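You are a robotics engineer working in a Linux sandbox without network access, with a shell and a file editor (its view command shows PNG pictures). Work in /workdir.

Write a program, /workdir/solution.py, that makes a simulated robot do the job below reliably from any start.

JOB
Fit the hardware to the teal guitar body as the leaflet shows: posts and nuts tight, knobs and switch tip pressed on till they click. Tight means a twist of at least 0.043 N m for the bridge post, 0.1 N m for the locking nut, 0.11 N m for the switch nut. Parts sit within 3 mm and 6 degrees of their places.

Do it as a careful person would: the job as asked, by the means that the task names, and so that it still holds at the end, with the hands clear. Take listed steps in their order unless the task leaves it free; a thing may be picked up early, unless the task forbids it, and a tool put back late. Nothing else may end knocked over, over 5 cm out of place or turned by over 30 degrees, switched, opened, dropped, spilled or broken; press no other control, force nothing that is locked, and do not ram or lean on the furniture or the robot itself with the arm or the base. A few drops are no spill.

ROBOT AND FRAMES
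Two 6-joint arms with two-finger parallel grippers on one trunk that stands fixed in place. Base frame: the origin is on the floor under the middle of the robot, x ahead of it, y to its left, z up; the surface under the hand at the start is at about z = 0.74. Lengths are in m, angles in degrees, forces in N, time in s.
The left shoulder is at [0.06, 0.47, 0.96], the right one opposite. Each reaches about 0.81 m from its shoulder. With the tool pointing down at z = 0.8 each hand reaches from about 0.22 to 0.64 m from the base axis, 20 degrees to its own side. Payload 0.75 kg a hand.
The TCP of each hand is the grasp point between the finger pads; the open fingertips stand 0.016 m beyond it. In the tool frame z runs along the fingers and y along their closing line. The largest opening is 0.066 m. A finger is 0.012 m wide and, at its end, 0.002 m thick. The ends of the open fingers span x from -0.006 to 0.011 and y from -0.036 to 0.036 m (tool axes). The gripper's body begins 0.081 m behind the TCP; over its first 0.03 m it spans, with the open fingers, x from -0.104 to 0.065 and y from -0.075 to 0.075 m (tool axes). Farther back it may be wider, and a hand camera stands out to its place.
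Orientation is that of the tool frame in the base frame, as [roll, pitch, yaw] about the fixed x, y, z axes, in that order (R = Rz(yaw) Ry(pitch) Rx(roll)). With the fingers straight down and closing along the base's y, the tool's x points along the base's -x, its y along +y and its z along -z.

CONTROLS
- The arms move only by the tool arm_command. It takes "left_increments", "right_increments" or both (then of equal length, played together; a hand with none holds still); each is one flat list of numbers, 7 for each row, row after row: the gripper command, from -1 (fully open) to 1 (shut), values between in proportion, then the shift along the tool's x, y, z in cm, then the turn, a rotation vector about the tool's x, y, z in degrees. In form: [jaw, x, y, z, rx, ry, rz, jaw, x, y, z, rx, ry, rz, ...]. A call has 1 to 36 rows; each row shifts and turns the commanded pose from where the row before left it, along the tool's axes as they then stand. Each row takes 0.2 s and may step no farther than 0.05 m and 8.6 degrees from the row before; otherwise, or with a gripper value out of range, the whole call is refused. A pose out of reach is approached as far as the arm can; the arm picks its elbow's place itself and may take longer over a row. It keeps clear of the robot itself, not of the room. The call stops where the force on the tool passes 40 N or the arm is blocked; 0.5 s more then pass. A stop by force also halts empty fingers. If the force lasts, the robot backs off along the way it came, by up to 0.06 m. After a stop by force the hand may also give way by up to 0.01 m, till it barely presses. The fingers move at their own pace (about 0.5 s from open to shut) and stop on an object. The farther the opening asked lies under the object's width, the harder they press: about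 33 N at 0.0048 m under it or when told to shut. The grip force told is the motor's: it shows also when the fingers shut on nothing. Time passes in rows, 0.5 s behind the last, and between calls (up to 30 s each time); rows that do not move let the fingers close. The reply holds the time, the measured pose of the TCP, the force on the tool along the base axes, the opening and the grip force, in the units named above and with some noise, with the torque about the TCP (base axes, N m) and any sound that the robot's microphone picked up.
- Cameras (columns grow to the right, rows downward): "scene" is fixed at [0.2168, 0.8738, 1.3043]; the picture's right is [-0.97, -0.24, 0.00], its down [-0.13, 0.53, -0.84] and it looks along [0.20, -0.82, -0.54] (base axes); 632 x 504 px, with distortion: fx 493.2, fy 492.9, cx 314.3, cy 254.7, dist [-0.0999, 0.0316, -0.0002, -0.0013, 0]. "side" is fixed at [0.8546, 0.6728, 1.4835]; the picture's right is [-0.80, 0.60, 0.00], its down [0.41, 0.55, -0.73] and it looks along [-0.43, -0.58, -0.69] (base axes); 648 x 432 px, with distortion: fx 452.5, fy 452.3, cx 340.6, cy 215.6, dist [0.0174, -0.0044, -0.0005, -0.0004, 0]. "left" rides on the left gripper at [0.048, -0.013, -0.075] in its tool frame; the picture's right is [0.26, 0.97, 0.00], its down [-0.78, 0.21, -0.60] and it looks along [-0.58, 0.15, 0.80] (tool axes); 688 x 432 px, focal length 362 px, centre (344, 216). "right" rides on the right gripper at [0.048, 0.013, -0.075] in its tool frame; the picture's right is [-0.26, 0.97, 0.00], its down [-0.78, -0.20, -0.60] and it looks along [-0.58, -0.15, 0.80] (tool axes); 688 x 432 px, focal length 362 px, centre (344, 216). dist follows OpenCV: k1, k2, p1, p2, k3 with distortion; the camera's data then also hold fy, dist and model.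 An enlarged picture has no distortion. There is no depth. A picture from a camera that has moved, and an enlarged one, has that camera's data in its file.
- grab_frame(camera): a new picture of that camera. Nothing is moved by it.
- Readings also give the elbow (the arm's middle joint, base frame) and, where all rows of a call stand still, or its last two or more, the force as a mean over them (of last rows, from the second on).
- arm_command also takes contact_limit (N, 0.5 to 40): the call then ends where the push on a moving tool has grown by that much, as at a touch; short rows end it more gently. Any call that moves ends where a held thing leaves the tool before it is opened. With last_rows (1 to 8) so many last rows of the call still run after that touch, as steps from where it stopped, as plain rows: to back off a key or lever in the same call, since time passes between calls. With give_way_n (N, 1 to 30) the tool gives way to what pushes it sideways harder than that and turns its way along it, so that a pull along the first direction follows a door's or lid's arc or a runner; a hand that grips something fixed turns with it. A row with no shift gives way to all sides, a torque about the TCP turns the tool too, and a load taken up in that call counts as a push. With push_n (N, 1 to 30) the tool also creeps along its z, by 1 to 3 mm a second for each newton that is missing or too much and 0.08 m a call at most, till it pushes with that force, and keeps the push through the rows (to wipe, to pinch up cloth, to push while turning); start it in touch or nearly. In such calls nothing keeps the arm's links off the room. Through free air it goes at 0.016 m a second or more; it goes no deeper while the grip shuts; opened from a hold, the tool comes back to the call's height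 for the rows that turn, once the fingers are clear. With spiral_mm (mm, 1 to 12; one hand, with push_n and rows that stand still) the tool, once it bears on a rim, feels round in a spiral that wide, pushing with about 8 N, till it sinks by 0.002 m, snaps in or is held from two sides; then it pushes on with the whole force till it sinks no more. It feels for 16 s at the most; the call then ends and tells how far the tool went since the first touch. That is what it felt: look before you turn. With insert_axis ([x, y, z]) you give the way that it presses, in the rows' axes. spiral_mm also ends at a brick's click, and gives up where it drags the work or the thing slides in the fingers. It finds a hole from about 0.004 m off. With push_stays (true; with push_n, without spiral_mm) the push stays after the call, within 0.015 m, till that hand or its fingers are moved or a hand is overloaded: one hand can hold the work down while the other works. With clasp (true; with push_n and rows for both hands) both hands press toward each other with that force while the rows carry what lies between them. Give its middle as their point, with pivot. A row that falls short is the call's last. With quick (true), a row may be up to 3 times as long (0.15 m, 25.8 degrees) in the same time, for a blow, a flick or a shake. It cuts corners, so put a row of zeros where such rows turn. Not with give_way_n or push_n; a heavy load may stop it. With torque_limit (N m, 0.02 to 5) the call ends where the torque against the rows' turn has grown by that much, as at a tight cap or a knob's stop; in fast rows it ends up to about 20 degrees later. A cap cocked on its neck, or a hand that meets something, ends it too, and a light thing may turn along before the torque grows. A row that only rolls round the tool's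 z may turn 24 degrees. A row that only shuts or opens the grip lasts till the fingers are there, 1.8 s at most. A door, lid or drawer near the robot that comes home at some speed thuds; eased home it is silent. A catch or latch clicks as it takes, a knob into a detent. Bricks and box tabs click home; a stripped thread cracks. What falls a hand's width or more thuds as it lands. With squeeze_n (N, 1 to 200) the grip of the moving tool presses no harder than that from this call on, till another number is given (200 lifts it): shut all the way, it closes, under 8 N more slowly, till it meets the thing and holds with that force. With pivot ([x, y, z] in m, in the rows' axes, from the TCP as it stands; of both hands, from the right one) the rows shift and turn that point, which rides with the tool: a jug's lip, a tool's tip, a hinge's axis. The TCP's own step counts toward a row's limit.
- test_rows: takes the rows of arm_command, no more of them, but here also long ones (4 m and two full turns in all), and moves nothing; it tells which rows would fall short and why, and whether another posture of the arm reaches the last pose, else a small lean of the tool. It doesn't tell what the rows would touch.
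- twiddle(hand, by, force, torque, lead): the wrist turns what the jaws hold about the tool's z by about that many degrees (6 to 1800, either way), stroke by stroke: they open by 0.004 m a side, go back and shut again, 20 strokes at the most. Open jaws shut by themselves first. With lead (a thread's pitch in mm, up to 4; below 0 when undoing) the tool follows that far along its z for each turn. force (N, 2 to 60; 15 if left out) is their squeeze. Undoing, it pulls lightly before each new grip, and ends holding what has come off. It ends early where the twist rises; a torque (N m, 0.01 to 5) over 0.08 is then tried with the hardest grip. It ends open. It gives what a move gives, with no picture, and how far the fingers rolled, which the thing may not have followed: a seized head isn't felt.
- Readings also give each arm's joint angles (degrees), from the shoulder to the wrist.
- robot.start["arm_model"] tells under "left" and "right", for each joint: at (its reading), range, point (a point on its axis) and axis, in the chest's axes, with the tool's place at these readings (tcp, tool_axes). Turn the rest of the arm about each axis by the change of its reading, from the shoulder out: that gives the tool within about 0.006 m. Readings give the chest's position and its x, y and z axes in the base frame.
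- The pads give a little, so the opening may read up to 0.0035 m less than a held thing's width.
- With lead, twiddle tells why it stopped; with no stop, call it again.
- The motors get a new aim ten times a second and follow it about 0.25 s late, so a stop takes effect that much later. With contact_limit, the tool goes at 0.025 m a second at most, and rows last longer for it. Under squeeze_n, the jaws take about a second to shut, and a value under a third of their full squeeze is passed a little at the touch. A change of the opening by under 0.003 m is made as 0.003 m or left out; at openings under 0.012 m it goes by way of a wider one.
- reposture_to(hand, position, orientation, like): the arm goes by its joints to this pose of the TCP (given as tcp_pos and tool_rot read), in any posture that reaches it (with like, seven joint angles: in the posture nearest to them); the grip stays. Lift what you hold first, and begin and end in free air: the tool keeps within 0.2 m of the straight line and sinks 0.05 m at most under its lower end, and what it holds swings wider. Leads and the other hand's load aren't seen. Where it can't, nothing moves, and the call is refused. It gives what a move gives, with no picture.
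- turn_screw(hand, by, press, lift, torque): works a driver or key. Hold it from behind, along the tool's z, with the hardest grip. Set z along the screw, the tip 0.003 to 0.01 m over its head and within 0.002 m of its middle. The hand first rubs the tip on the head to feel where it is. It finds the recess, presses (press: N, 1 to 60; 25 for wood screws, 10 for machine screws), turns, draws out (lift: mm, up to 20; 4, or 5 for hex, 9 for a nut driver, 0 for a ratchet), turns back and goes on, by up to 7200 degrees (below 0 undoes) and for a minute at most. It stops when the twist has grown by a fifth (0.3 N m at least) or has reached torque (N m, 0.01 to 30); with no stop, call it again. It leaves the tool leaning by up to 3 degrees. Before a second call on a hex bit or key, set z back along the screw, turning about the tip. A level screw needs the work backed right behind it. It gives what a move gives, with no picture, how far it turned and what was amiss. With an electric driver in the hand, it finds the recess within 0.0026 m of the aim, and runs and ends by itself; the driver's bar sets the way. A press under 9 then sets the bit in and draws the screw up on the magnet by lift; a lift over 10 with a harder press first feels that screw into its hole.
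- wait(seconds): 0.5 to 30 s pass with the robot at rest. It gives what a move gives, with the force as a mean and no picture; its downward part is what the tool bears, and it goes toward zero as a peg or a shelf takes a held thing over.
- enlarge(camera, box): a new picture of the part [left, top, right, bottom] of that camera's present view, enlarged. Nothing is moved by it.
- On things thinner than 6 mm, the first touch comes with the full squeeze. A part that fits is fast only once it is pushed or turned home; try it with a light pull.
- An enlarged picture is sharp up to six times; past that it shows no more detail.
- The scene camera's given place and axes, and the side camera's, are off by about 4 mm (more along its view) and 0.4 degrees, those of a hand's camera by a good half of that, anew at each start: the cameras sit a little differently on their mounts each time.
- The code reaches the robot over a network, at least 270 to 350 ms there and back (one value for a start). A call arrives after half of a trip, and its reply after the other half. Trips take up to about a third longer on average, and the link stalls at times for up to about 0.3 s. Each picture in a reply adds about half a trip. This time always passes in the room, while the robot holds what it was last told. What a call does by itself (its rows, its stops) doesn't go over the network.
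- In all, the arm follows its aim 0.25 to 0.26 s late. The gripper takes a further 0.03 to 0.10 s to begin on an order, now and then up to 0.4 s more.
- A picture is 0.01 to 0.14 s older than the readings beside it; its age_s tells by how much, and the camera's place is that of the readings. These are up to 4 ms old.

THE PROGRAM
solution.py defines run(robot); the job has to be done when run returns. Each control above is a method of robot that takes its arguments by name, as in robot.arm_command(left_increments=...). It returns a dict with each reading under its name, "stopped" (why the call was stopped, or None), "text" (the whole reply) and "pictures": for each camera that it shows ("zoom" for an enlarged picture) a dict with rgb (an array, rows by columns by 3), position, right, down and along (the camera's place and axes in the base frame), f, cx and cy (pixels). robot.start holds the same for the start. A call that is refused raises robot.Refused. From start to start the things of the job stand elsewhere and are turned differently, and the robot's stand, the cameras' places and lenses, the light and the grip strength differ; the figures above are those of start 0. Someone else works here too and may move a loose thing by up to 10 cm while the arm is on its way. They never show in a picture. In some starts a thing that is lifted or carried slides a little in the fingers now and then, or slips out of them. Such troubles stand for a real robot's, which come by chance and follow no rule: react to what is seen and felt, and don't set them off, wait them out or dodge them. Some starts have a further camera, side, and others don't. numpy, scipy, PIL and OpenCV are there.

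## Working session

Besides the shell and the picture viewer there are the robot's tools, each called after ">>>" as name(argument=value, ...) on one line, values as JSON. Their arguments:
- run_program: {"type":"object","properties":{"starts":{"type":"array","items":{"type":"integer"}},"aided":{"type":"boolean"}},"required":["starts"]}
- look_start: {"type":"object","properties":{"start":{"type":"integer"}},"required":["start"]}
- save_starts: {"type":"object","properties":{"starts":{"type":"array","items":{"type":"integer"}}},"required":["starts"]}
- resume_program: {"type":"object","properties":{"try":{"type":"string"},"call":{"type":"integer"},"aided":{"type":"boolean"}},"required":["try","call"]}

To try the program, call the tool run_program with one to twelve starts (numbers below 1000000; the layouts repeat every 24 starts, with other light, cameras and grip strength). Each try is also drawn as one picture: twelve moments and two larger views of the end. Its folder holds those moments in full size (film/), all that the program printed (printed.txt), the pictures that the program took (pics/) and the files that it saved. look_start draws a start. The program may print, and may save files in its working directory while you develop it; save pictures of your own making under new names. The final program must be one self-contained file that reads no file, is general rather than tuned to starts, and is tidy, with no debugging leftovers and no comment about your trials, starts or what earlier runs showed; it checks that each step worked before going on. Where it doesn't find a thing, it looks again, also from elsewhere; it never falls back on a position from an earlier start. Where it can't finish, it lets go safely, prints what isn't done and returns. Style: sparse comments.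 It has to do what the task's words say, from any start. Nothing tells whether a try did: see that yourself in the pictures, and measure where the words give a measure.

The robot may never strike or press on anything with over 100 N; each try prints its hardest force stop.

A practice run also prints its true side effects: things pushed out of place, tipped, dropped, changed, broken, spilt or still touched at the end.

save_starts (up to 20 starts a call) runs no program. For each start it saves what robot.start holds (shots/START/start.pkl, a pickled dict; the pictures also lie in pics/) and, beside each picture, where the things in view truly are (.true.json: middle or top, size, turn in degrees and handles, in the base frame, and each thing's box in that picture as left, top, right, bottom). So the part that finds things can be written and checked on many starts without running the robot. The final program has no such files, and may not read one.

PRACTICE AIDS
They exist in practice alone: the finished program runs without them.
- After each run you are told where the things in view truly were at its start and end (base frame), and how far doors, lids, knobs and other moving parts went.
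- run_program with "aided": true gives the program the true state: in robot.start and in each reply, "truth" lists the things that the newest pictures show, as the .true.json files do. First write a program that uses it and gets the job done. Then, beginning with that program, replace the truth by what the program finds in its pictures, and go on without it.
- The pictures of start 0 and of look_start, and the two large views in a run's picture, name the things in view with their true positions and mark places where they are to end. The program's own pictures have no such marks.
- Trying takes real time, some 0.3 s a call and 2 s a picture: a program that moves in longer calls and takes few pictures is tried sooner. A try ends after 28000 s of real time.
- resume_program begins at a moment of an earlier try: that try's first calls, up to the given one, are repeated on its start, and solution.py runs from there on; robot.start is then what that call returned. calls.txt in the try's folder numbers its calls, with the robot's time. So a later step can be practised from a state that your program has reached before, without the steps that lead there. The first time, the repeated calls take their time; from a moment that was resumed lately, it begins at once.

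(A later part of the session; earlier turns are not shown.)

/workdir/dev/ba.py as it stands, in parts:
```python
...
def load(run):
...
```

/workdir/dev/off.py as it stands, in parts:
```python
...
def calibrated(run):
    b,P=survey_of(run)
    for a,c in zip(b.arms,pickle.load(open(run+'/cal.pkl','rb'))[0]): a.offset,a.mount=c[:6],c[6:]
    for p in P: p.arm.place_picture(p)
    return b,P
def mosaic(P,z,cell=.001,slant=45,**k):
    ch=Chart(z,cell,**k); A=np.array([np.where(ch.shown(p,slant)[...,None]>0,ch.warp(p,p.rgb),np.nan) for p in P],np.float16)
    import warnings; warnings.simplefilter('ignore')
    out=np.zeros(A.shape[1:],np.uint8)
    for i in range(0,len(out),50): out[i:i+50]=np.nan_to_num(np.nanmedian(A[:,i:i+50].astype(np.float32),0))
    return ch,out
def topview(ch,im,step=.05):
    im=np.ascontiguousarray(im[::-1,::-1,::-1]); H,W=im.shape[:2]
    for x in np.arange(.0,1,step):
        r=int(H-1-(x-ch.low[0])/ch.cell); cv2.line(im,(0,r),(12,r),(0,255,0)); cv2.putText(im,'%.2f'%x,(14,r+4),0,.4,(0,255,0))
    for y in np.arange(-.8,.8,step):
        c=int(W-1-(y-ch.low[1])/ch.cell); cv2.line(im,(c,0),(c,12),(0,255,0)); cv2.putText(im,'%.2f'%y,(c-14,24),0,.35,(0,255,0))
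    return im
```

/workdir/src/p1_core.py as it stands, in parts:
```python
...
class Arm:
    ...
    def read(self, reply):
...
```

```bash
cd /workdir; cat src/p4_calibrate.py; cat dev/devrun.py dev/crude.py dev/x1.py dev/x2.py dev/off.py dev/mont.py dev/build.sh
```

```text
# ---------------------------------------------------------------- calibration

def fingertip_in_camera(arm, pictures):
    """Where the middle of the fingertips lies in the camera's frame, from their outline in many pictures."""
    stack = np.array([cv2.GaussianBlur(p.rgb, (0, 0), 0.7).max(2) for p in pictures])
    high = np.percentile(stack, 80, axis=0).astype(np.float32)
    outline = Picture(np.dstack([np.clip(high, 0, 255)] * 3), pictures[0].f, pictures[0].c, arm.lens)
    level = cv2.threshold(high.astype(np.uint8), 0, 255, cv2.THRESH_OTSU)[0]
    dark = Picture(np.dstack([(high > level) * 100.] * 3), outline.f, outline.c, arm.lens)
    tip, root = blade(0), blade(30)
    edges = [both_fingers(pair, pictures[0].opening) for pair in ([tip[3], root[3]], [tip[0], root[0]], [tip[0], tip[2]])]
    shape = Drawn(*(np.vstack([edge, edge[1] + 1e-6]) / MM for pair in edges for edge in pair))
    ways = freedom(*[('shift', way, 0.004) for way in np.eye(3)], *[('turn', way, 0.3) for way in np.eye(3)])
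    pose = fit([dark], shape, Pose(), ways, (4, 3, 2, 1.5, 1, 0.6), pivot=PAD)[0]
    pose, match, _ = fit([outline], shape, pose, ways, (0.5, 0.3, 0.2), pivot=PAD)
    return arm.lens.inv @ (pose @ PAD), match


def keypoints(picture):
    mask = cv2.erode(picture.free(), np.ones((15, 15), np.uint8))
    sift = cv2.SIFT_create(1000, contrastThreshold=0.015, enable_precise_upscale=True)
    keys, looks = sift.detectAndCompute(cv2.cvtColor(picture.rgb, cv2.COLOR_RGB2GRAY), mask)
    if len(keys) < 20:
        return None
    uv = np.array([k.pt for k in keys])
    return picture.on_level(uv, 0.77), uv, np.sqrt(looks / looks.sum(1, keepdims=True))


def feature_sightings(pictures):
    """Pairs of (picture, pixel) that show the same SIFT feature."""
    found = {i: f for i, f in enumerate(map(keypoints, pictures)) if f}
    for i, j in itertools.combinations(found, 2):
        (at, uv, looks), (at2, uv2, looks2) = found[i], found[j]
        alike = looks @ looks2.T * (cdist(at, at2) < 0.1)
        best, gaps = alike.argmax(1), np.sqrt(np.maximum(1 - np.partition(alike, -2, 1)[:, -2:], 0))
        a = np.flatnonzero((gaps[:, 1] < 0.75 * gaps[:, 0]) & (gaps[:, 1] < 0.33) & (alike.argmax(0)[best] == np.arange(len(best))))
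        if len(a) >= 12:
            f, c = pictures[i].f, pictures[i].c
            sound = cv2.findEssentialMat((uv[a] - c) / f, (uv2[best[a]] - c) / f, np.eye(3), cv2.RANSAC, 0.999, 0.8 / f)[1]
            if sound is not None and sound.sum() >= 10:
                yield from ([(i, uv[k]), (j, uv2[best[k]])] for k in a[sound.ravel() > 0][:40])


class Chart:
    """A grid on a level over the bench; rows run along x and columns along y."""

    def __init__(self, z, cell, low=(0.15, -0.8), high=(0.9, 0.7)):
        self.z, self.cell, self.low = z, cell, np.array(low)
        self.shape = tuple(np.round((np.array(high) - low) / cell).astype(int))

    def point(self, index):
        xy = self.low + np.asarray(index) * self.cell
        return np.concatenate([xy, np.full_like(xy[..., :1], self.z)], -1)

    def index(self, X):
        return (np.asarray(X)[..., :2] - self.low) / self.cell

    def warp(self, picture, image, smooth=True):
        K = np.array([[picture.f, 0, picture.c[0]], [0, picture.f, picture.c[1]], [0, 0, 1]])
        frame = np.c_[(0, self.cell, 0), (self.cell, 0, 0), self.point((0, 0)) - picture.pose.p]
        flags = (cv2.INTER_LINEAR if smooth else cv2.INTER_NEAREST) | cv2.WARP_INVERSE_MAP
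        return cv2.warpPerspective(image, K @ picture.pose.R.T @ frame, self.shape[::-1], flags=flags)

    def shown(self, picture, slant=55):
        """Mask of the cells that the picture shows, no farther than slant from straight down."""
        v, u = np.indices(picture.rgb.shape[:2])
        steep = picture.free() & (angle_between(picture.ray(np.dstack([u, v])), -UP) < slant)
        near = np.zeros(self.shape, np.uint8)
        cv2.circle(near, self.index(picture.pose.p)[::-1].astype(int), int(1.5 * (picture.pose.p[2] - self.z) / self.cell), 1, -1)
        return self.warp(picture, steep, False) & near


def patch_sightings(pictures, z, reach):
    """Lists of (picture, pixel) that show the same patch of a level surface."""
    chart, half = Chart(z, 0.8 * MM), 20
    flats, shown = [], []
    for picture in pictures:
        grey = np.log(chart.warp(picture, picture.rgb.mean(2, dtype=np.float32)) + 20)
        flats.append((cv2.GaussianBlur(grey, (0, 0), 0.9) - cv2.GaussianBlur(grey, (0, 0), 4)).clip(-0.06, 0.06).astype(np.float16))
        shown.append(cv2.erode(chart.shown(picture), np.ones((2 * half + 15,) * 2, np.uint8))[::half, ::half])
    for cell in np.argwhere(np.sum(shown, 0) >= 3):
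        at = cell * half
        if min(*at, *(chart.shape - at)) <= half + reach:
            continue
        views = sorted((i for i, s in enumerate(shown) if s[tuple(cell)]), key=lambda i: norm(pictures[i].pose.p - chart.point(at)))
        cut = lambda i, r: flats[i][at[0] - r:at[0] + r + 1, at[1] - r:at[1] + r + 1].astype(np.float32)
        track = [(views[0], pictures[views[0]].project(chart.point(at)))]
        for i in views[1:]:
            score = cv2.matchTemplate(cut(i, half + reach), cut(views[0], half), cv2.TM_CCOEFF_NORMED)
            r, c = np.unravel_index(score.argmax(), score.shape)
            if score[r, c] > 0.55 and 0 < min(r, c) and max(r, c) < 2 * reach:
                s = score[r - 1:r + 2, c - 1:c + 2]
                cross = (s[0, 0] + s[2, 2] - s[0, 2] - s[2, 0]) / 4
                curve = -np.array([[s[0, 1] + s[2, 1] - 2 * s[1, 1], cross], [cross, s[1, 0] + s[1, 2] - 2 * s[1, 1]]])
                if np.linalg.eigvalsh(curve)[0] > 0.03:
                    peak = (r, c) + np.linalg.solve(curve, [s[2, 1] - s[0, 1], s[1, 2] - s[1, 0]]) / 2
                    track.append((i, pictures[i].project(chart.point(at + peak - reach))))
        if len(track) >= 3:
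            yield track


def adjust(arms, pictures, tracks, tips, leeways):
    """Fits each arm's joint offsets and camera mount so that the rays of each track meet; gives the sound points."""
    point, source, uv = (np.array(a) for a in zip(*[(n, *sighting) for n, track in enumerate(tracks) for sighting in track]))
    rays = unit(np.c_[(uv - pictures[0].c) / pictures[0].f, np.ones(len(uv))])
    own = [np.array([p.arm is arm for p in pictures]) for arm in arms]
    readings = np.array([p.q for p in pictures])
    scale = np.r_[rad([0.5, 0.7, 0.7, 2.5, 2.5, 2.5]), [3 * MM] * 3, rad([0.3] * 3)]
    total = coo_matrix((np.ones(len(point)), (point, np.arange(len(point))))).tocsr()

    def misses(x):
        places, axes, prior = np.zeros((len(pictures), 3)), np.zeros((len(pictures), 3, 3)), [x]
        for arm, mine, values, (tip, match) in zip(arms, own, x.reshape(-1, 12) * scale, tips):
            arm.offset, arm.mount = values[:6], values[6:]
            eyes = arm.tool(readings[mine]) @ arm.eye()
            places[mine], axes[mine] = eyes.p, eyes.R
            prior.append((arm.eye().inv @ PAD - tip) / (0.1 * MM) * (match > 0.5))
        d = apply(axes[source], rays)
        M = (np.eye(3) - d[:, :, None] * d[:, None]) * trust[:, None, None] ** 2
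        A = (total @ M.reshape(-1, 9)).reshape(-1, 3, 3) + 1e-9 * np.eye(3)
        X = np.linalg.solve(A, (total @ apply(M, places[source]))[..., None])[..., 0]
        return np.cross(unit(X[point] - places[source]), d) * pictures[0].f, np.concatenate(prior), X

    def residual(x):
        e, prior, X = misses(x)
        return np.r_[(e * trust[:, None]).ravel() / 1.5, prior, (X[bench, 2] - X[bench, 2].sum() / max(bench.sum(), 1)) / (5 * MM)]

    x, trust = np.concatenate([np.r_[arm.offset, arm.mount] / scale for arm in arms]), np.ones(len(point))
    for leeway in leeways:
        e, _, X = misses(x)
        trust = 1 / (1 + (norm(e, axis=1) / leeway) ** 2) ** 0.75
        good = total @ (trust > 0.6) >= 3
        bench = good & (abs(X[:, 2] - commonest(X[good, 2], 0.74, 0.008)) < 2.5 * MM) & (leeway < 1)
        r = residual(x)
        J = np.array([residual(x + 1e-3 * way) - r for way in np.eye(len(x))]).T / 1e-3
        x = x - np.linalg.lstsq(J, r, rcond=None)[0]
    X = misses(x)[2]
    for picture in pictures:
        picture.arm.place_picture(picture)
    return X[good]


def calibrate(arms, pictures):
    tips = [fingertip_in_camera(arm, [p for p in pictures if p.arm is arm]) for arm in arms]
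    features = list(feature_sightings(pictures))
    adjust(arms, pictures, features, tips, (20, 10, 5, 3, 2, 1, 1))
    for reach in (14, 7):
        patches = [track for z in (0.743, 0.789) for track in patch_sightings(pictures, z, reach)]
        points = adjust(arms, pictures, features[::3] + patches, tips, (3, 1.5, 0.8, 0.6, 0.6))
    return points


def commonest(values, near, within):
    """The mode of the values round near."""
    levels = near + np.arange(-within, within, 0.1 * MM)
    return levels[np.exp(-0.5 * ((values[:, None] - levels) / (0.6 * MM)) ** 2).sum(0).argmax()]

# ---- dev harness
import pickle, time, traceback
np.set_printoptions(precision=2, suppress=True, linewidth=200)
CAL = {18: ([0.23,0.35,-0.19,0.05,0.00,-2.76,1.92,-0.90,0.45,-0.06,-0.17,0.08],[0.26,0.06,0.08,-1.54,0.74,0.15,5.41,1.06,-2.84,0.08,0.02,0.01])}
OUT = open('out.txt', 'w')
SHOTS, LOG = [], []
NOW = [0., 0]
def say(*a):
    print('[%d %.0fs]' % (NOW[1], NOW[0]), *a, file=OUT, flush=True)
def setcal(b, n):
    for arm, c in zip(b.arms, CAL[n]):
        arm.offset = rad(c[:6]); arm.mount = np.r_[np.array(c[6:9]) / 1000, rad(c[9:])]
def keep(name, pic, **kw):
    cv2.imwrite('s%03d_%s.jpg' % (len(SHOTS), name), pic.rgb[:, :, ::-1], [cv2.IMWRITE_JPEG_QUALITY, 97])
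    SHOTS.append(dict(name=name, p=pic.pose.p, R=pic.pose.R, f=pic.f, c=pic.c, q=pic.q, side=pic.arm.side, opening=pic.opening, tool=(pic.tool.p, pic.tool.R), call=NOW[1], **kw))
    return pic
_call = Bot.call
def call(self, name, **kw):
    aims = [a.aim.copy() for a in self.arms]
    r = _call(self, name, **kw)
    NOW[1] += 1
    NOW[0] = r.get('clock', NOW[0])
    LOG.append(dict(name=name, kw=kw, r={k: v for k, v in r.items() if k not in ('pictures',)}, aims=aims, qs=[a.q.copy() for a in self.arms], n=NOW[1]))
    extra = [l for l in r.get('text', '').split('\n') if l and not l.startswith(('clock', 'left_', 'right_', 'chest', 'truth')) and 'joints allow' not in l]
    if extra and name not in ('enlarge', 'grab_frame'): say('   >>', name, ' | '.join(extra)[:400])
    return r
Bot.call = call
def dump():
    pickle.dump(LOG, open('log.pkl', 'wb')); pickle.dump(SHOTS, open('shots.pkl', 'wb'))
def run(robot):
    try:
        main(robot)
    except Exception:
        say(traceback.format_exc())
    finally:
        dump()
CAL[4] = ([-0.70,-0.01,-0.29,3.33,-1.45,-2.31,-0.6,-0.9,2.1,0.03,0.35,0.06],[0.09,-0.13,0.14,-1.72,0.0,0.22,-2.6,-2.2,1.5,-0.18,0.26,0.0])
CAL[18] = ([0.23,0.35,-0.19,0.05,0.00,-2.76,1.8,-1.0,0.6,-0.08,-0.1,0.06],[0.26,0.06,0.08,-1.54,0.74,0.15,5.4,1.0,-1.9,0.08,0.0,0.01])
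PARK = rad([5, -10, 95, 0, 85, 0])
def between(a, b, n):
    w = rotvec(b.R @ a.R.T)
    return [Pose(a.p + (b.p - a.p) * t, turn(w * t) @ a.R) for t in np.arange(1, n + 1) / n]
def line(arm, pose, n=None, gain=0.7, **kw):
    a = arm.tool(); n = n or max(3, int(norm(pose.p - a.p) / 0.008))
    qs = [arm.solve(p) for p in between(a, pose, n)]
    assert min(arm.room(q) for q in qs) > 0, deg(qs[-1])
    return arm.move(qs, gain, **kw)
def travel(arm, pose, z=0.88):
    arm.bias = arm.bias * 0
    q = arm.solve(pose) if isinstance(pose, Pose) else pose; assert arm.room(q) > 0, deg(q)
    up = lambda q: q - np.eye(6)[1] * max(0, z - arm.tool(q).p[2]) / norm((arm.tool(q).p - arm.shoulder)[:2])
    return arm.move([up(arm.q), up(q), q], rest=2)
def err(arm, pose):
    t = arm.tool(); return np.r_[(t.p - pose.p) / MM, deg(rotvec(t.R @ pose.R.T))]
def home(arm, point, goal, way=-UP, gate=2.5 * MM, tol=0.6 * MM, end=0.7 * MM):
    for i in range(14):
        e = goal - arm.tool() @ point; s = e @ way; side = e - s * way
        say('   home', -e / MM, 'lag', deg(arm.aim - arm.q), 'rot', deg(arm.bias[1]))
        if s < end: break
        left = s - min(s / 2 + 1.5 * MM, 6 * MM)
        if norm(side) > tol and s > gate - 1 * MM and i < 9: left = max(left, gate)
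        arm.nudge(point, side + (s - max(left, 0)) * way, way)
def view_q(arm, X, distance, azimuth=None, slant=20, ray=(0, -.35, 1), low=0.79):
    yaw, lean, roll = (g.ravel() for g in np.meshgrid(np.arange(-180, 180, 10), np.arange(-30, 61, 7.5), np.arange(-30, 31, 10)))
    R = hand_axes(yaw, lean, roll); spot = arm.eye() @ (unit(ray) * distance)
    poses = Pose(X - apply(R, spot), R); q = arm.solve(poses)
    d = apply(R, arm.eye().R @ unit(ray))
    want = -UP * np.cos(rad(slant)) + heading(bearing(X - arm.shoulder) + (azimuth or 0)) * np.sin(rad(slant))
    cost = angle_between(d, want) + 0.05 * deg(abs(q[:, 5])) + 1e3 * (arm.room(q) < 3) + 1e3 * (poses.p[:, 2] < low)
    return q[cost.argmin()] if cost.min() < 1e3 else None
def locate(arm, shape, pose, name, half=0.02, reach=0.008, height=0., pics=()):
    pic = keep(name, arm.look(pose.p + UP * shape.height / 2, half))
    s, p = slide(pic, shape, pose, reach)
    if pics:
        p1 = slide(pics[0], shape, pose, reach)[1]; mid = UP * shape.height * .7
        A = np.zeros((3, 3)); b = np.zeros(3)
        for c, x in ((pic.pose.p, p.p + mid), (pics[0].pose.p, p1.p + mid)):
            d = unit(x - c); M = np.eye(3) - np.outer(d, d); A += M; b += M @ c
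        p = Pose(np.linalg.solve(A, b) - mid, p.R)
    p, m, v = fit([pic, *pics], shape, p, level_freedom(height=0.003 if pics else height))
    say(name, 'at', p.p / MM, 'slide %.2f match %.2f vis %.2f' % (s, m, v))
    return p
def state(arm, what):
    say(what, 'tcp', arm.tool().p / MM, 'lag', deg(arm.aim - arm.q), 'F', arm.force, 'T', arm.torque, 'open %.1f grip %.1f' % (arm.opening / MM, arm.squeeze))
def pick(arm, shape, pose, name, yaw, lean=0., clear=0.002, squeeze=15, wide=0.012, x=1.5):
    R = hand_axes(yaw, lean); pad = np.array([x * MM, 0, PAD[2]])
    g = lambda p: Pose(p.p + UP * (clear + .005 * abs(np.sin(rad(lean)))) - R @ pad, R)
    arm.grip(2 * shape.radius + wide)
    travel(arm, view_q(arm, pose.p, 0.17, 90, 25)); first = keep(name + '1', arm.look(pose.p + UP * shape.height / 2, .022))
    travel(arm, g(pose) + UP * 0.035, 0.82)
    pose = locate(arm, shape, pose, name, pics=[first])
    line(arm, g(pose) + UP * 0.018); home(arm, pad, g(pose) @ pad); say('at', err(arm, g(pose)))
    arm.grip(0., squeeze_n=squeeze); state(arm, 'shut')
    pose = locate(arm, shape, pose, name + '_shut', reach=0.003)
    held = arm.tool().inv @ pose
    say('held', held.p / MM, held.axis)
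    line(arm, arm.tool() + UP * 0.04, gain=0); state(arm, 'lifted')
    keep(name + '_up', arm.look((arm.tool() @ held).p, 0.02))
    return held
def bring(arm, held, shape, seat, name, top, yaw, lean=0.):
    R = hand_axes(yaw, lean)
    g = lambda s, h: Pose(s.p + UP * h - R @ held.p, R)
    travel(arm, view_q(arm, seat.p, 0.19, 90, 25, (0, -.45, 1), low=.835)); first = keep(name + '1', arm.look(seat.p + UP * shape.height / 2, .025))
    travel(arm, g(seat, top + 0.035), 0.85)
    seat = locate(arm, shape, seat, name, half=0.025, pics=[first], reach=.012)
    line(arm, g(seat, top + 0.018)); home(arm, held.p, seat.p + UP * top)
    keep(name + '_over', arm.look(seat.p + UP * top, 0.025))
    return seat, g
def roll(arm, by):
    a = arm.aim.copy(); a[5] += arm.sign * rad(by)
    n = int(abs(by) / 20) + 1
    arm.aim = a
    r = arm.bot.call('arm_command', **{arm.side + '_increments': [arm.jaw, 0, 0, 0, 0, 0, by / n] * n + [arm.jaw, 0, 0, 0, 0, 0, 0]})
    if r['stopped']: arm.relax()
def main(robot):
    bot = Bot(robot); L, R = bot.arms
    n = 18 if abs(robot.start['left_tcp_pos'][0] - .2729) < .002 else 4
    setcal(bot, n)
    for arm in bot.arms: arm.relax(); travel(arm, PARK)
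    if n == 18: return closeups(bot)
    held = pick(L, NUT, Pose((.512, .379, .75)), 'nut', -10, squeeze=15)
    seat, g = bring(L, held, STUD, Pose((.399, .067, .789)), 'stud', 0.0245, -50)
    rel = lambda: ((L.tool() @ held.p) - seat.p) / MM
    for i in range(2): L.nudge(held.p, -UP * 1.5 * MM, -UP, 0); say('press', rel(), deg(L.aim - L.q), L.force)
    for stroke in range(9):
        while deg(L.aim[5]) > -100:
            roll(L, 60 if stroke != 1 else 250); say('  j6 %.0f lag %.2f Tz %.2f Fz %.1f' % (deg(L.q[5]), deg(L.aim[5] - L.q[5]), L.torque[2], L.force[2]), rel())
        if stroke == 0: L.relax()
        L.grip(0.026, squeeze_n=200)
        keep('after', L.look(seat.p + UP * .028, 0.02))
        roll(L, -(150 - deg(L.aim[5]))); state(L, 'open')
        view(bot, 'scene', seat.p + UP * .02, .03, 'nut_tw')
        L.grip(0., squeeze_n=(12, 12, 12, 12, 12, 12, 12, 200, 200)[stroke]); state(L, 'shut')
        if L.opening < .01: break
    L.grip(0.026, squeeze_n=200)
    line(L, L.tool() + UP * 0.04, gain=0)
    view(bot, 'scene', seat.p + UP * .02, .03, 'nut_tw')
def closeups(bot):
    L, R = bot.arms
    T = lambda *x: np.array(x)
    for arm, name, X, d, half in ((L, 'post', T(.525, .274, .758), .14, .015), (L, 'tip', T(.60, .31, .754), .14, .015), (L, 'pot', T(.417, .099, .795), .15, .016), (L, 'washer', T(.485, .214, .757), .16, .025), (L, 'snut', T(.543, .214, .757), .16, .018),
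                                 (R, 'tail', T(.33, -.564, .748), .2, .056), (R, 'bridge', T(.336, -.485, .748), .2, .05)):
        if name == 'tail': travel(L, PARK)
        for az, sl in ((0, 5), (90, 50), (0, 55), (-90, 45), (180, 30)):
            q = view_q(arm, X, d, az, sl, (0, -.25, 1), low=0.78 if X[1] > .25 else .83 if X[1] > 0 else .8)
            if q is None: continue
            travel(arm, q, 0.9); keep(name, arm.look(X, half))
    X = T(.75, -.08, .79); travel(R, view_q(R, X, .27, 0, 50, (0, -.2, 1), low=.88), .95); keep('leaf', R.look())
    for box in ((290, 40, 405, 112), (400, 10, 515, 82)):
        z = bot.call('enlarge', camera='right', box=list(box))['pictures']['zoom']; cv2.imwrite('leaf%d.png' % box[0], z['rgb'][:, :, ::-1])
def view(bot, cam, X, half, name):
    d = bot.robot.start['pictures'][cam]; P = camera_pose(d); c = P.inv @ X
    u, v, h = d['cx'] + d['f'] * c[0] / c[2], d['cy'] + d['f'] * c[1] / c[2], half * d['f'] / c[2]
    H, W = d['rgb'].shape[:2]; w = h * W / H
    u = np.clip(u, w, W - w); v = np.clip(v, h, H - h)
    z = bot.call('enlarge', camera=cam, box=[float(x) for x in (u - w, v - h, u + w, v + h)])['pictures']['zoom']
    p = Picture(z['rgb'], z['f'], (z['cx'] - .5, z['cy'] - .5), camera_pose(z)); p.arm = bot.left; p.q = bot.left.q; p.opening = bot.left.opening; p.tool = bot.left.tool()
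    return keep(name, p)
import sys,pickle,glob,cv2,time,numpy as np
np.set_printoptions(precision=2,suppress=True,linewidth=200)
for f in sorted(glob.glob('/workdir/src/p*.py')): exec(compile(open(f).read(),f,'exec'))
class Fake: pass
def fakebot(n):
    r=Fake(); r.start=pickle.load(open(f'/workdir/shots/{n}/start.pkl','rb')); return Bot(r)
def shots(run,only=None):
    out=[]
    for i,s in enumerate(pickle.load(open(run+'/shots.pkl','rb'))):
        if only and not any(o in s['name'] for o in only): continue
        f=glob.glob('%s/s%03d_*'%(run,i))[0]
        p=Picture(cv2.imread(f)[:,:,::-1].copy(),s['f'],s['c'],Pose(s['p'],s['R'])); p.i=i
        p.__dict__.update({k:v for k,v in s.items() if k not in('p','R','tool')})
        if 'tool' in s:
            p.tool=Pose(*s['tool']); p.fingers=[(p.pose.inv@p.tool)@c for c in finger_hulls(p.opening)]
        out.append(p)
    return out
def draw(pic,shape=None,pose=None,im=None,col=(0,255,0),step=.6e-3,text=None):
    if im is None: im=np.ascontiguousarray(pic.rgb[:,:,::-1]).astype(np.uint8)
    if shape is not None:
        for u in outline_in(pic,shape,pose,step)[1]:
            if abs(u).max()<3000: cv2.circle(im,(int(u[0]*16),int(u[1]*16)),14,col,-1,cv2.LINE_AA,4)
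    if text: cv2.putText(im,text,(125,20),0,.6,(0,255,255),2)
    return im
def grid(ims,cols,s=1,crop=0,out='/workdir/pics/t.png'):
    ims=[i[:,crop:i.shape[1]-crop] for i in ims]
    if s!=1: ims=[cv2.resize(i,None,fx=s,fy=s,interpolation=cv2.INTER_AREA) for i in ims]
    h=max(i.shape[0] for i in ims); w=max(i.shape[1] for i in ims)
    ims=[np.pad(i,((0,h-i.shape[0]),(0,w-i.shape[1]),(0,0))) for i in ims]
    while len(ims)%cols: ims.append(ims[0]*0)
    cv2.imwrite(out,np.vstack([np.hstack(ims[i:i+cols]) for i in range(0,len(ims),cols)]))
def rect(pic,O,a,b,ea,eb,k=16,step=2):
    xs=np.arange(-ea,ea,1/k); ys=np.arange(eb[1],eb[0],-1/k)
    P=O+xs[None,:,None]*a/1000+ys[:,None,None]*b/1000
    im=cv2.remap(pic.rgb[:,:,::-1],pic.project(P).astype(np.float32),None,cv2.INTER_LINEAR); g=im.copy()
    for x in range(-int(ea//step)*step,int(ea)+1,step):
        u=int((x+ea)*k); cv2.line(g,(u,0),(u,len(ys)),(0,255,0) if x%(5*step) else (0,0,255)); cv2.putText(im,str(x),(u-5,10),0,.33,(255,255,0))
    for y in range(-int(-eb[0]//step)*step,int(eb[1])+1,step):
        v=int((eb[1]-y)*k); cv2.line(g,(0,v),(len(xs),v),(0,255,0) if y%(5*step) else (0,0,255)); cv2.putText(im,str(y),(0,v+3),0,.33,(255,255,0))
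    im=cv2.addWeighted(im,.8,g,.2,0); cv2.putText(im,getattr(pic,'name',''),(30,len(ys)-5),0,.5,(0,255,255)); return im
def tri(pics,uvs):
    A=np.zeros((3,3));b=np.zeros(3)
    for p,uv in zip(pics,uvs):
        d=unit(p.ray(uv)); M=np.eye(3)-np.outer(d,d); A+=M;b+=M@p.pose.p
    return np.linalg.solve(A,b)
def side(pic,O,ea=12,eb=(-6,20),**k):
    d=unit((O-pic.pose.p)*[1,1,0]); return rect(pic,np.array(O),np.cross(d,UP),UP,ea,eb,**k)
def survey_of(run,n=None):
    n=int(run.split('start')[-1]) if n is None else n
    b=fakebot(n%24); P=shots(run,['wide'])
    for p in P: p.arm=b.left if p.side=='left' else b.right; p.arm.place_picture(p)
    return b,P
def calibrated(run):
    b,P=survey_of(run)
    for a,c in zip(b.arms,pickle.load(open(run+'/cal.pkl','rb'))[0]): a.offset,a.mount=c[:6],c[6:]
    for p in P: p.arm.place_picture(p)
    return b,P
def mosaic(P,z,cell=.001,slant=45,**k):
    ch=Chart(z,cell,**k); A=np.array([np.where(ch.shown(p,slant)[...,None]>0,ch.warp(p,p.rgb),np.nan) for p in P],np.float16)
    import warnings; warnings.simplefilter('ignore')
    out=np.zeros(A.shape[1:],np.uint8)
    for i in range(0,len(out),50): out[i:i+50]=np.nan_to_num(np.nanmedian(A[:,i:i+50].astype(np.float32),0))
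    return ch,out
def topview(ch,im,step=.05):
    im=np.ascontiguousarray(im[::-1,::-1,::-1]); H,W=im.shape[:2]
    for x in np.arange(.0,1,step):
        r=int(H-1-(x-ch.low[0])/ch.cell); cv2.line(im,(0,r),(12,r),(0,255,0)); cv2.putText(im,'%.2f'%x,(14,r+4),0,.4,(0,255,0))
    for y in np.arange(-.8,.8,step):
        c=int(W-1-(y-ch.low[1])/ch.cell); cv2.line(im,(c,0),(c,12),(0,255,0)); cv2.putText(im,'%.2f'%y,(c-14,24),0,.35,(0,255,0))
    return im
import sys,glob,cv2,numpy as np
def mont(files,cols=4,w=500,out='pics/t.png',crop=None):
    ims=[]
    for f in files:
        im=cv2.imread(f) if isinstance(f,str) else f
        if crop: im=im[:,crop:-crop]
        im=cv2.resize(im,(w,int(w*432/(688-2*(crop or 0)))),interpolation=cv2.INTER_AREA)
        if isinstance(f,str): cv2.putText(im,f.split('/')[-1][:-4],(3,14),0,.5,(0,255,0),1)
        ims.append(im)
    while len(ims)%cols: ims.append(ims[0]*0)
    cv2.imwrite(out,np.vstack([np.hstack(ims[i:i+cols]) for i in range(0,len(ims),cols)]))
if __name__=='__main__':
    mont(sys.argv[4:],int(sys.argv[1]),int(sys.argv[2]),crop=int(sys.argv[3]))
#!/bin/bash
cd /workdir; cat src/p*.py dev/devrun.py "$@" > solution.py; python -m py_compile solution.py && wc -l solution.py
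```

```bash
cd /workdir; ls runs/021_start18 | head -80; ls runs; ls start0/pics; cat runs/021_start18/out.txt | head -40
```

```text
calls.txt
film
film.png
leaf290.png
leaf400.png
log.pkl
out.txt
pics
printed.txt
s000_post.jpg
s001_post.jpg
s002_post.jpg
s003_post.jpg
s004_post.jpg
s005_tip.jpg
s006_tip.jpg
s007_tip.jpg
s008_tip.jpg
s009_tip.jpg
s010_pot.jpg
s011_pot.jpg
s012_pot.jpg
s013_pot.jpg
s014_pot.jpg
s015_washer.jpg
s016_washer.jpg
s017_washer.jpg
s018_washer.jpg
s019_washer.jpg
s020_snut.jpg
s021_snut.jpg
s022_snut.jpg
s023_snut.jpg
s024_snut.jpg
s025_tail.jpg
s026_tail.jpg
s027_tail.jpg
s028_tail.jpg
s029_tail.jpg
s030_bridge.jpg
s031_bridge.jpg
s032_bridge.jpg
s033_bridge.jpg
s034_bridge.jpg
s035_leaf.jpg
shots.pkl
solution.py
003_start18
004_start18
005_start20
006_start18
007_start18
007_start2
007_start4
008_start18
009_start18
010_start18
011_start18
012_start18
013_start0
013_start1
013_start13
013_start15
013_start17
013_start18
013_start21
013_start23
013_start4
013_start5
013_start8
013_start9
014_start18
014_start4
015_start4
016_start4
017_start4
018_start4
019_start4
020_start4
021_start18
021_start4
000_left.json
000_left.png
000_right.json
000_right.png
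000_scene.json
000_scene.png
000_side.json
000_side.png
```

```bash
cd /workdir; python dev/mont.py 5 380 100 runs/021_start18/s00*.jpg runs/021_start18/s01*.jpg runs/021_start18/s02[0-4]*.jpg; cp pics/t.png pics/t1.png; python dev/mont.py 3 620 0 runs/021_start18/s02[5-9]*.jpg runs/021_start18/s03*.jpg; cp pics/t.png pics/t2.png
```

```text
(no output)
```

View /workdir/pics/t1.png

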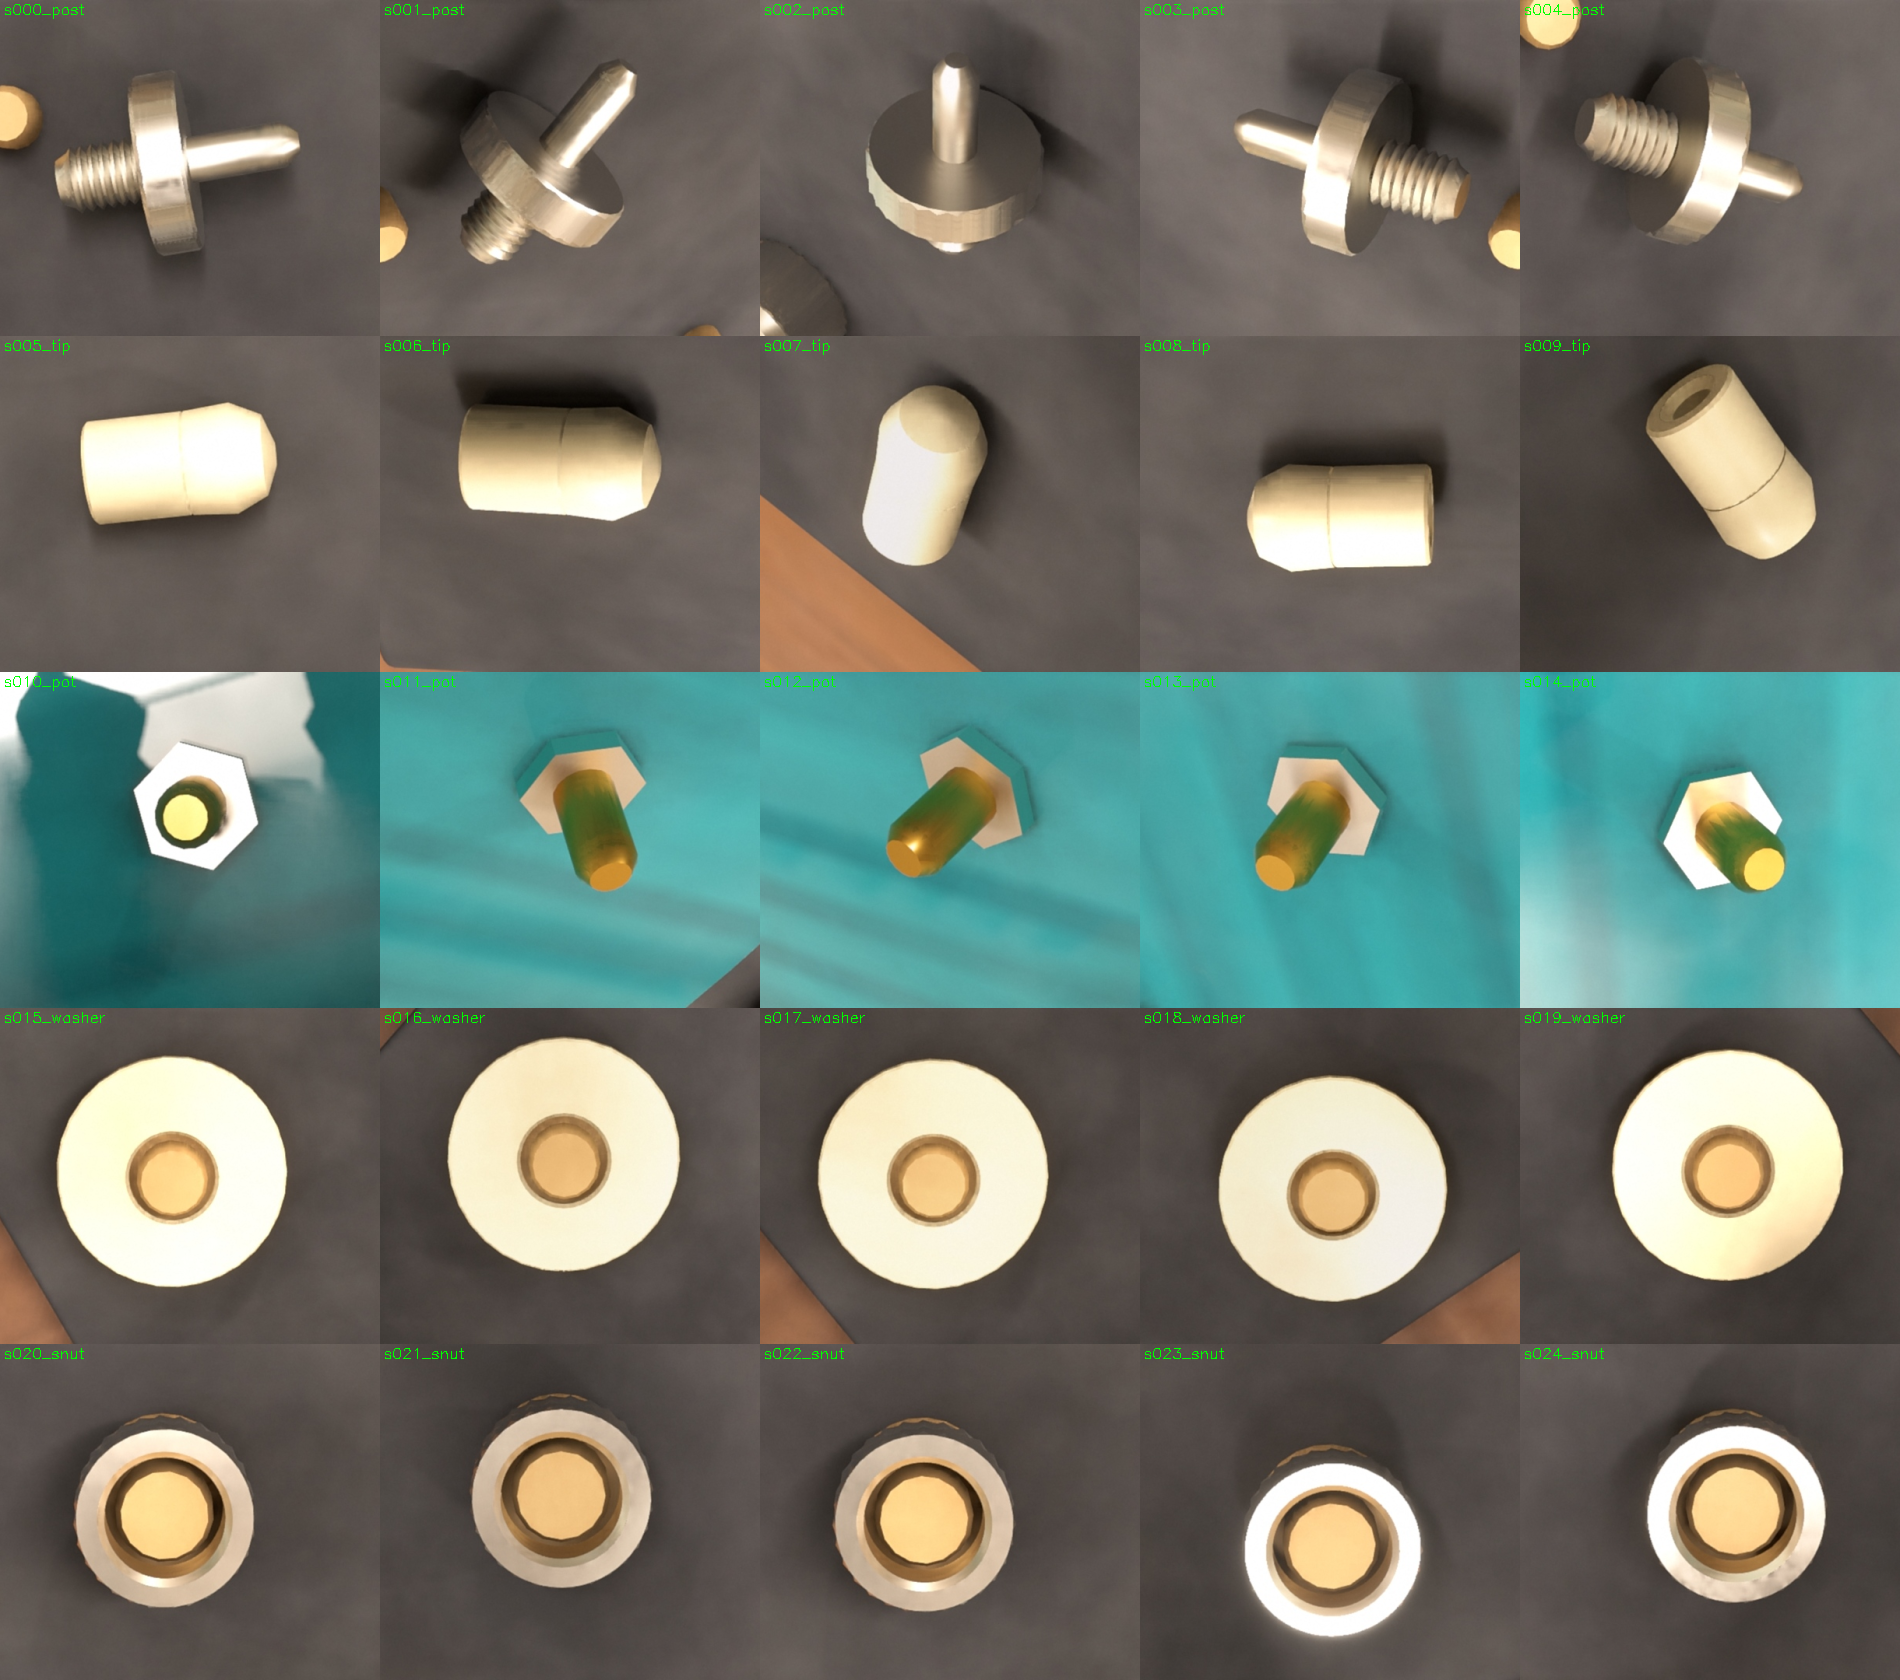

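View /workdir/pics/t2.png

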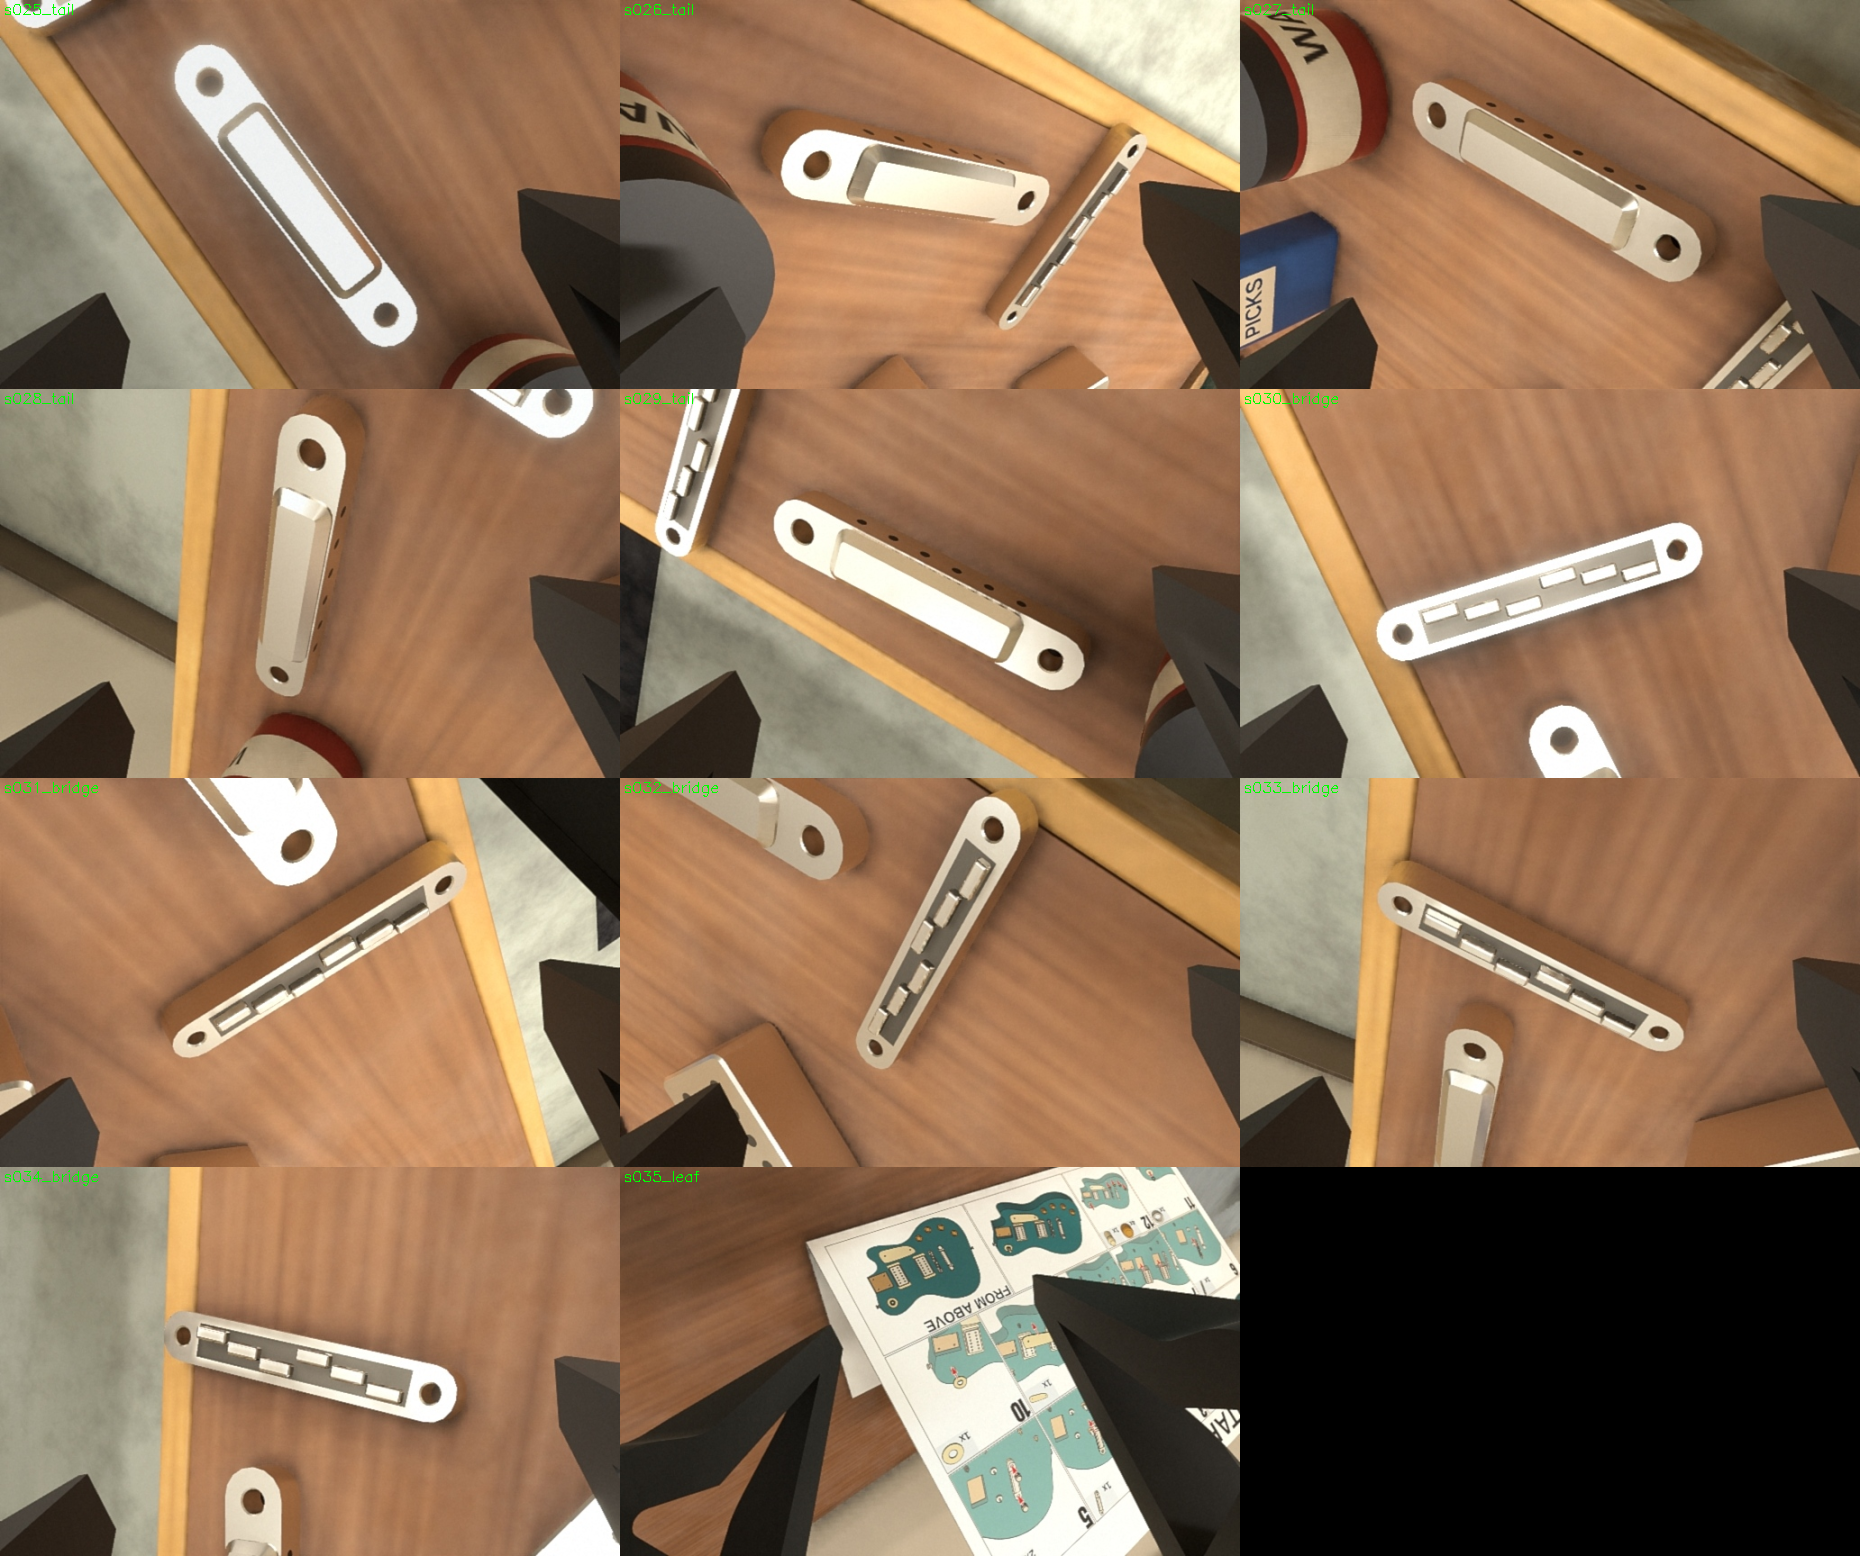

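View /workdir/start0/pics/000_scene.png

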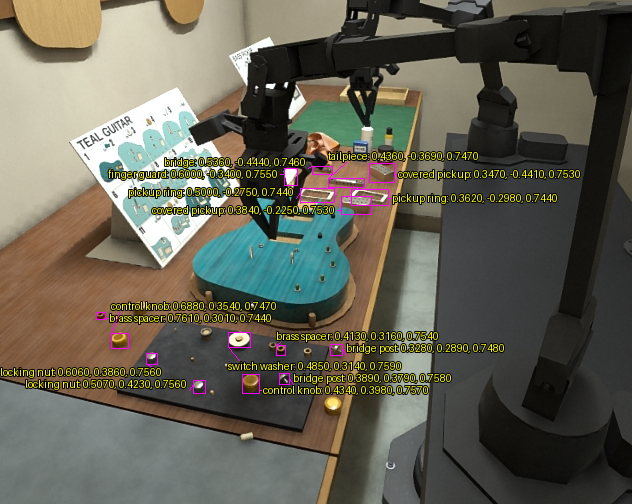

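```bash
cd /workdir
sed -n '/def survey/,$p' runs/013_start0/solution.py | head -70; python -c "
import json
d=json.load(open('shots/18/pics/000_scene.true.json')) if 0 else None
import glob;f=glob.glob('shots/18/**/*.true.json',recursive=True);print(f);d=json.load(open(f[0]));print(str(d)[:1500])"
```

```text
def survey_poses(arm):
    n = 0
    for i, y in enumerate((0.02, 0.18, 0.34, 0.5)):
        for x in (0.29, 0.41, 0.53, 0.67)[::(-1) ** i]:
            target = np.array([x, -arm.sign * y, 0.75])
            out = (target - arm.shoulder)[:2]
            twist, roll = ((-45, 12), (0, -15), (45, 0), (20, 18), (-20, -10))[n % 5]
            n += 1
            for lean in range(-20, 50, 5):
                R = hand_axes(bearing(out), lean, roll) @ about(2, rad(twist))
                spot = arm.lens @ (unit([0, -0.3, 1]) * (0.26 + 0.04 * (n % 3)))
                pose = Pose(target - R @ spot, R)
                q = arm.solve(pose)
                if arm.room(q) > 8 and pose.p[2] > 0.88:
                    yield q
                    break
def main(robot):
    bot = Bot(robot)
    for arm in bot.arms: arm.sync()
    for arm in bot.arms:
        arm.move([rad([5, -10, 95, 0, 85, 0])])
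    for arm in bot.arms:
        for q in survey_poses(arm):
            arm.move([q], rest=2); say('miss', deg(q - arm.q))
            keep('wide', arm.look())
        arm.move([rad([5, -10, 95, 0, 85, 0])])
['shots/18/pics/000_side.true.json', 'shots/18/pics/000_scene.true.json', 'shots/18/pics/000_right.true.json', 'shots/18/pics/000_left.true.json']
{'time_s': 0.0, 'things': [{'name': 'covered pickup', 'centre': [0.429, -0.407, 0.753], 'size': [0.038, 0.07, 0.026], 'yaw': -52.0, 'tilt': 0, 'foot_top_z': [0.74, 0.766], 'box': [251, 135, 275, 159]}, {'name': 'pickup ring', 'centre': [0.62, -0.554, 0.744], 'size': [0.046, 0.089, 0.008], 'yaw': 64.0, 'tilt': 0, 'foot_top_z': [0.74, 0.748], 'box': [164, 134, 199, 146]}, {'name': 'brass spacer', 'centre': [0.348, 0.25, 0.754], 'size': [0.014, 0.013, 0.008], 'yaw': 2.0, 'tilt': 0, 'foot_top_z': [0.75, 0.758], 'box': [412, 299, 420, 307]}, {'name': 'covered pickup', 'centre': [0.433, -0.512, 0.753], 'size': [0.038, 0.07, 0.026], 'yaw': -34.0, 'tilt': 0, 'foot_top_z': [0.74, 0.766], 'box': [238, 117, 257, 139]}, {'name': 'pickup ring', 'centre': [0.545, -0.371, 0.744], 'size': [0.046, 0.089, 0.008], 'yaw': -163.0, 'tilt': 0, 'foot_top_z': [0.74, 0.748], 'box': [212, 156, 245, 178]}, {'name': 'brass spacer', 'centre': [0.507, 0.354, 0.754], 'size': [0.014, 0.013, 0.008], 'yaw': -22.0, 'tilt': 0, 'foot_top_z': [0.75, 0.758], 'box': [371, 367, 379, 375]}, {'name': 'bridge', 'centre': [0.336, -0.485, 0.746], 'size': [0.014, 0.087, 0.012], 'yaw': -96.0, 'tilt': 0, 'foot_top_z': [0.74, 0.752], 'box': [269, 121, 298, 131]}, {'name': 'tailpiece', 'centre': [0.33, -0.564, 0.747], 'size': [0.018, 0.101, 0.015], 'yaw': -176.0, 'tilt': 0, 'foot_top_z': [0.74, 0.755], 'box': [265, 102, 284, 122]}, {'name': 'switch washer', 'centre': [0.485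, 0.214, 0.759], 'size': [0.034, 0.032, 0.002], 'yaw':
```

```bash
cd /workdir; cat > /tmp/a.py <<'E'
exec(open('/workdir/dev/off.py').read())
b,P=calibrated('runs/013_start18')
ch,im=mosaic(P,.789,.0004,45,low=(.27,-.36),high=(.71,.2))
cv2.imwrite('pics/t1.png',topview(ch,im))
ch,im=mosaic(P,.745,.001,50)
cv2.imwrite('pics/t2.png',topview(ch,im))
E
python /tmp/a.py
```

```text
(no output)
```

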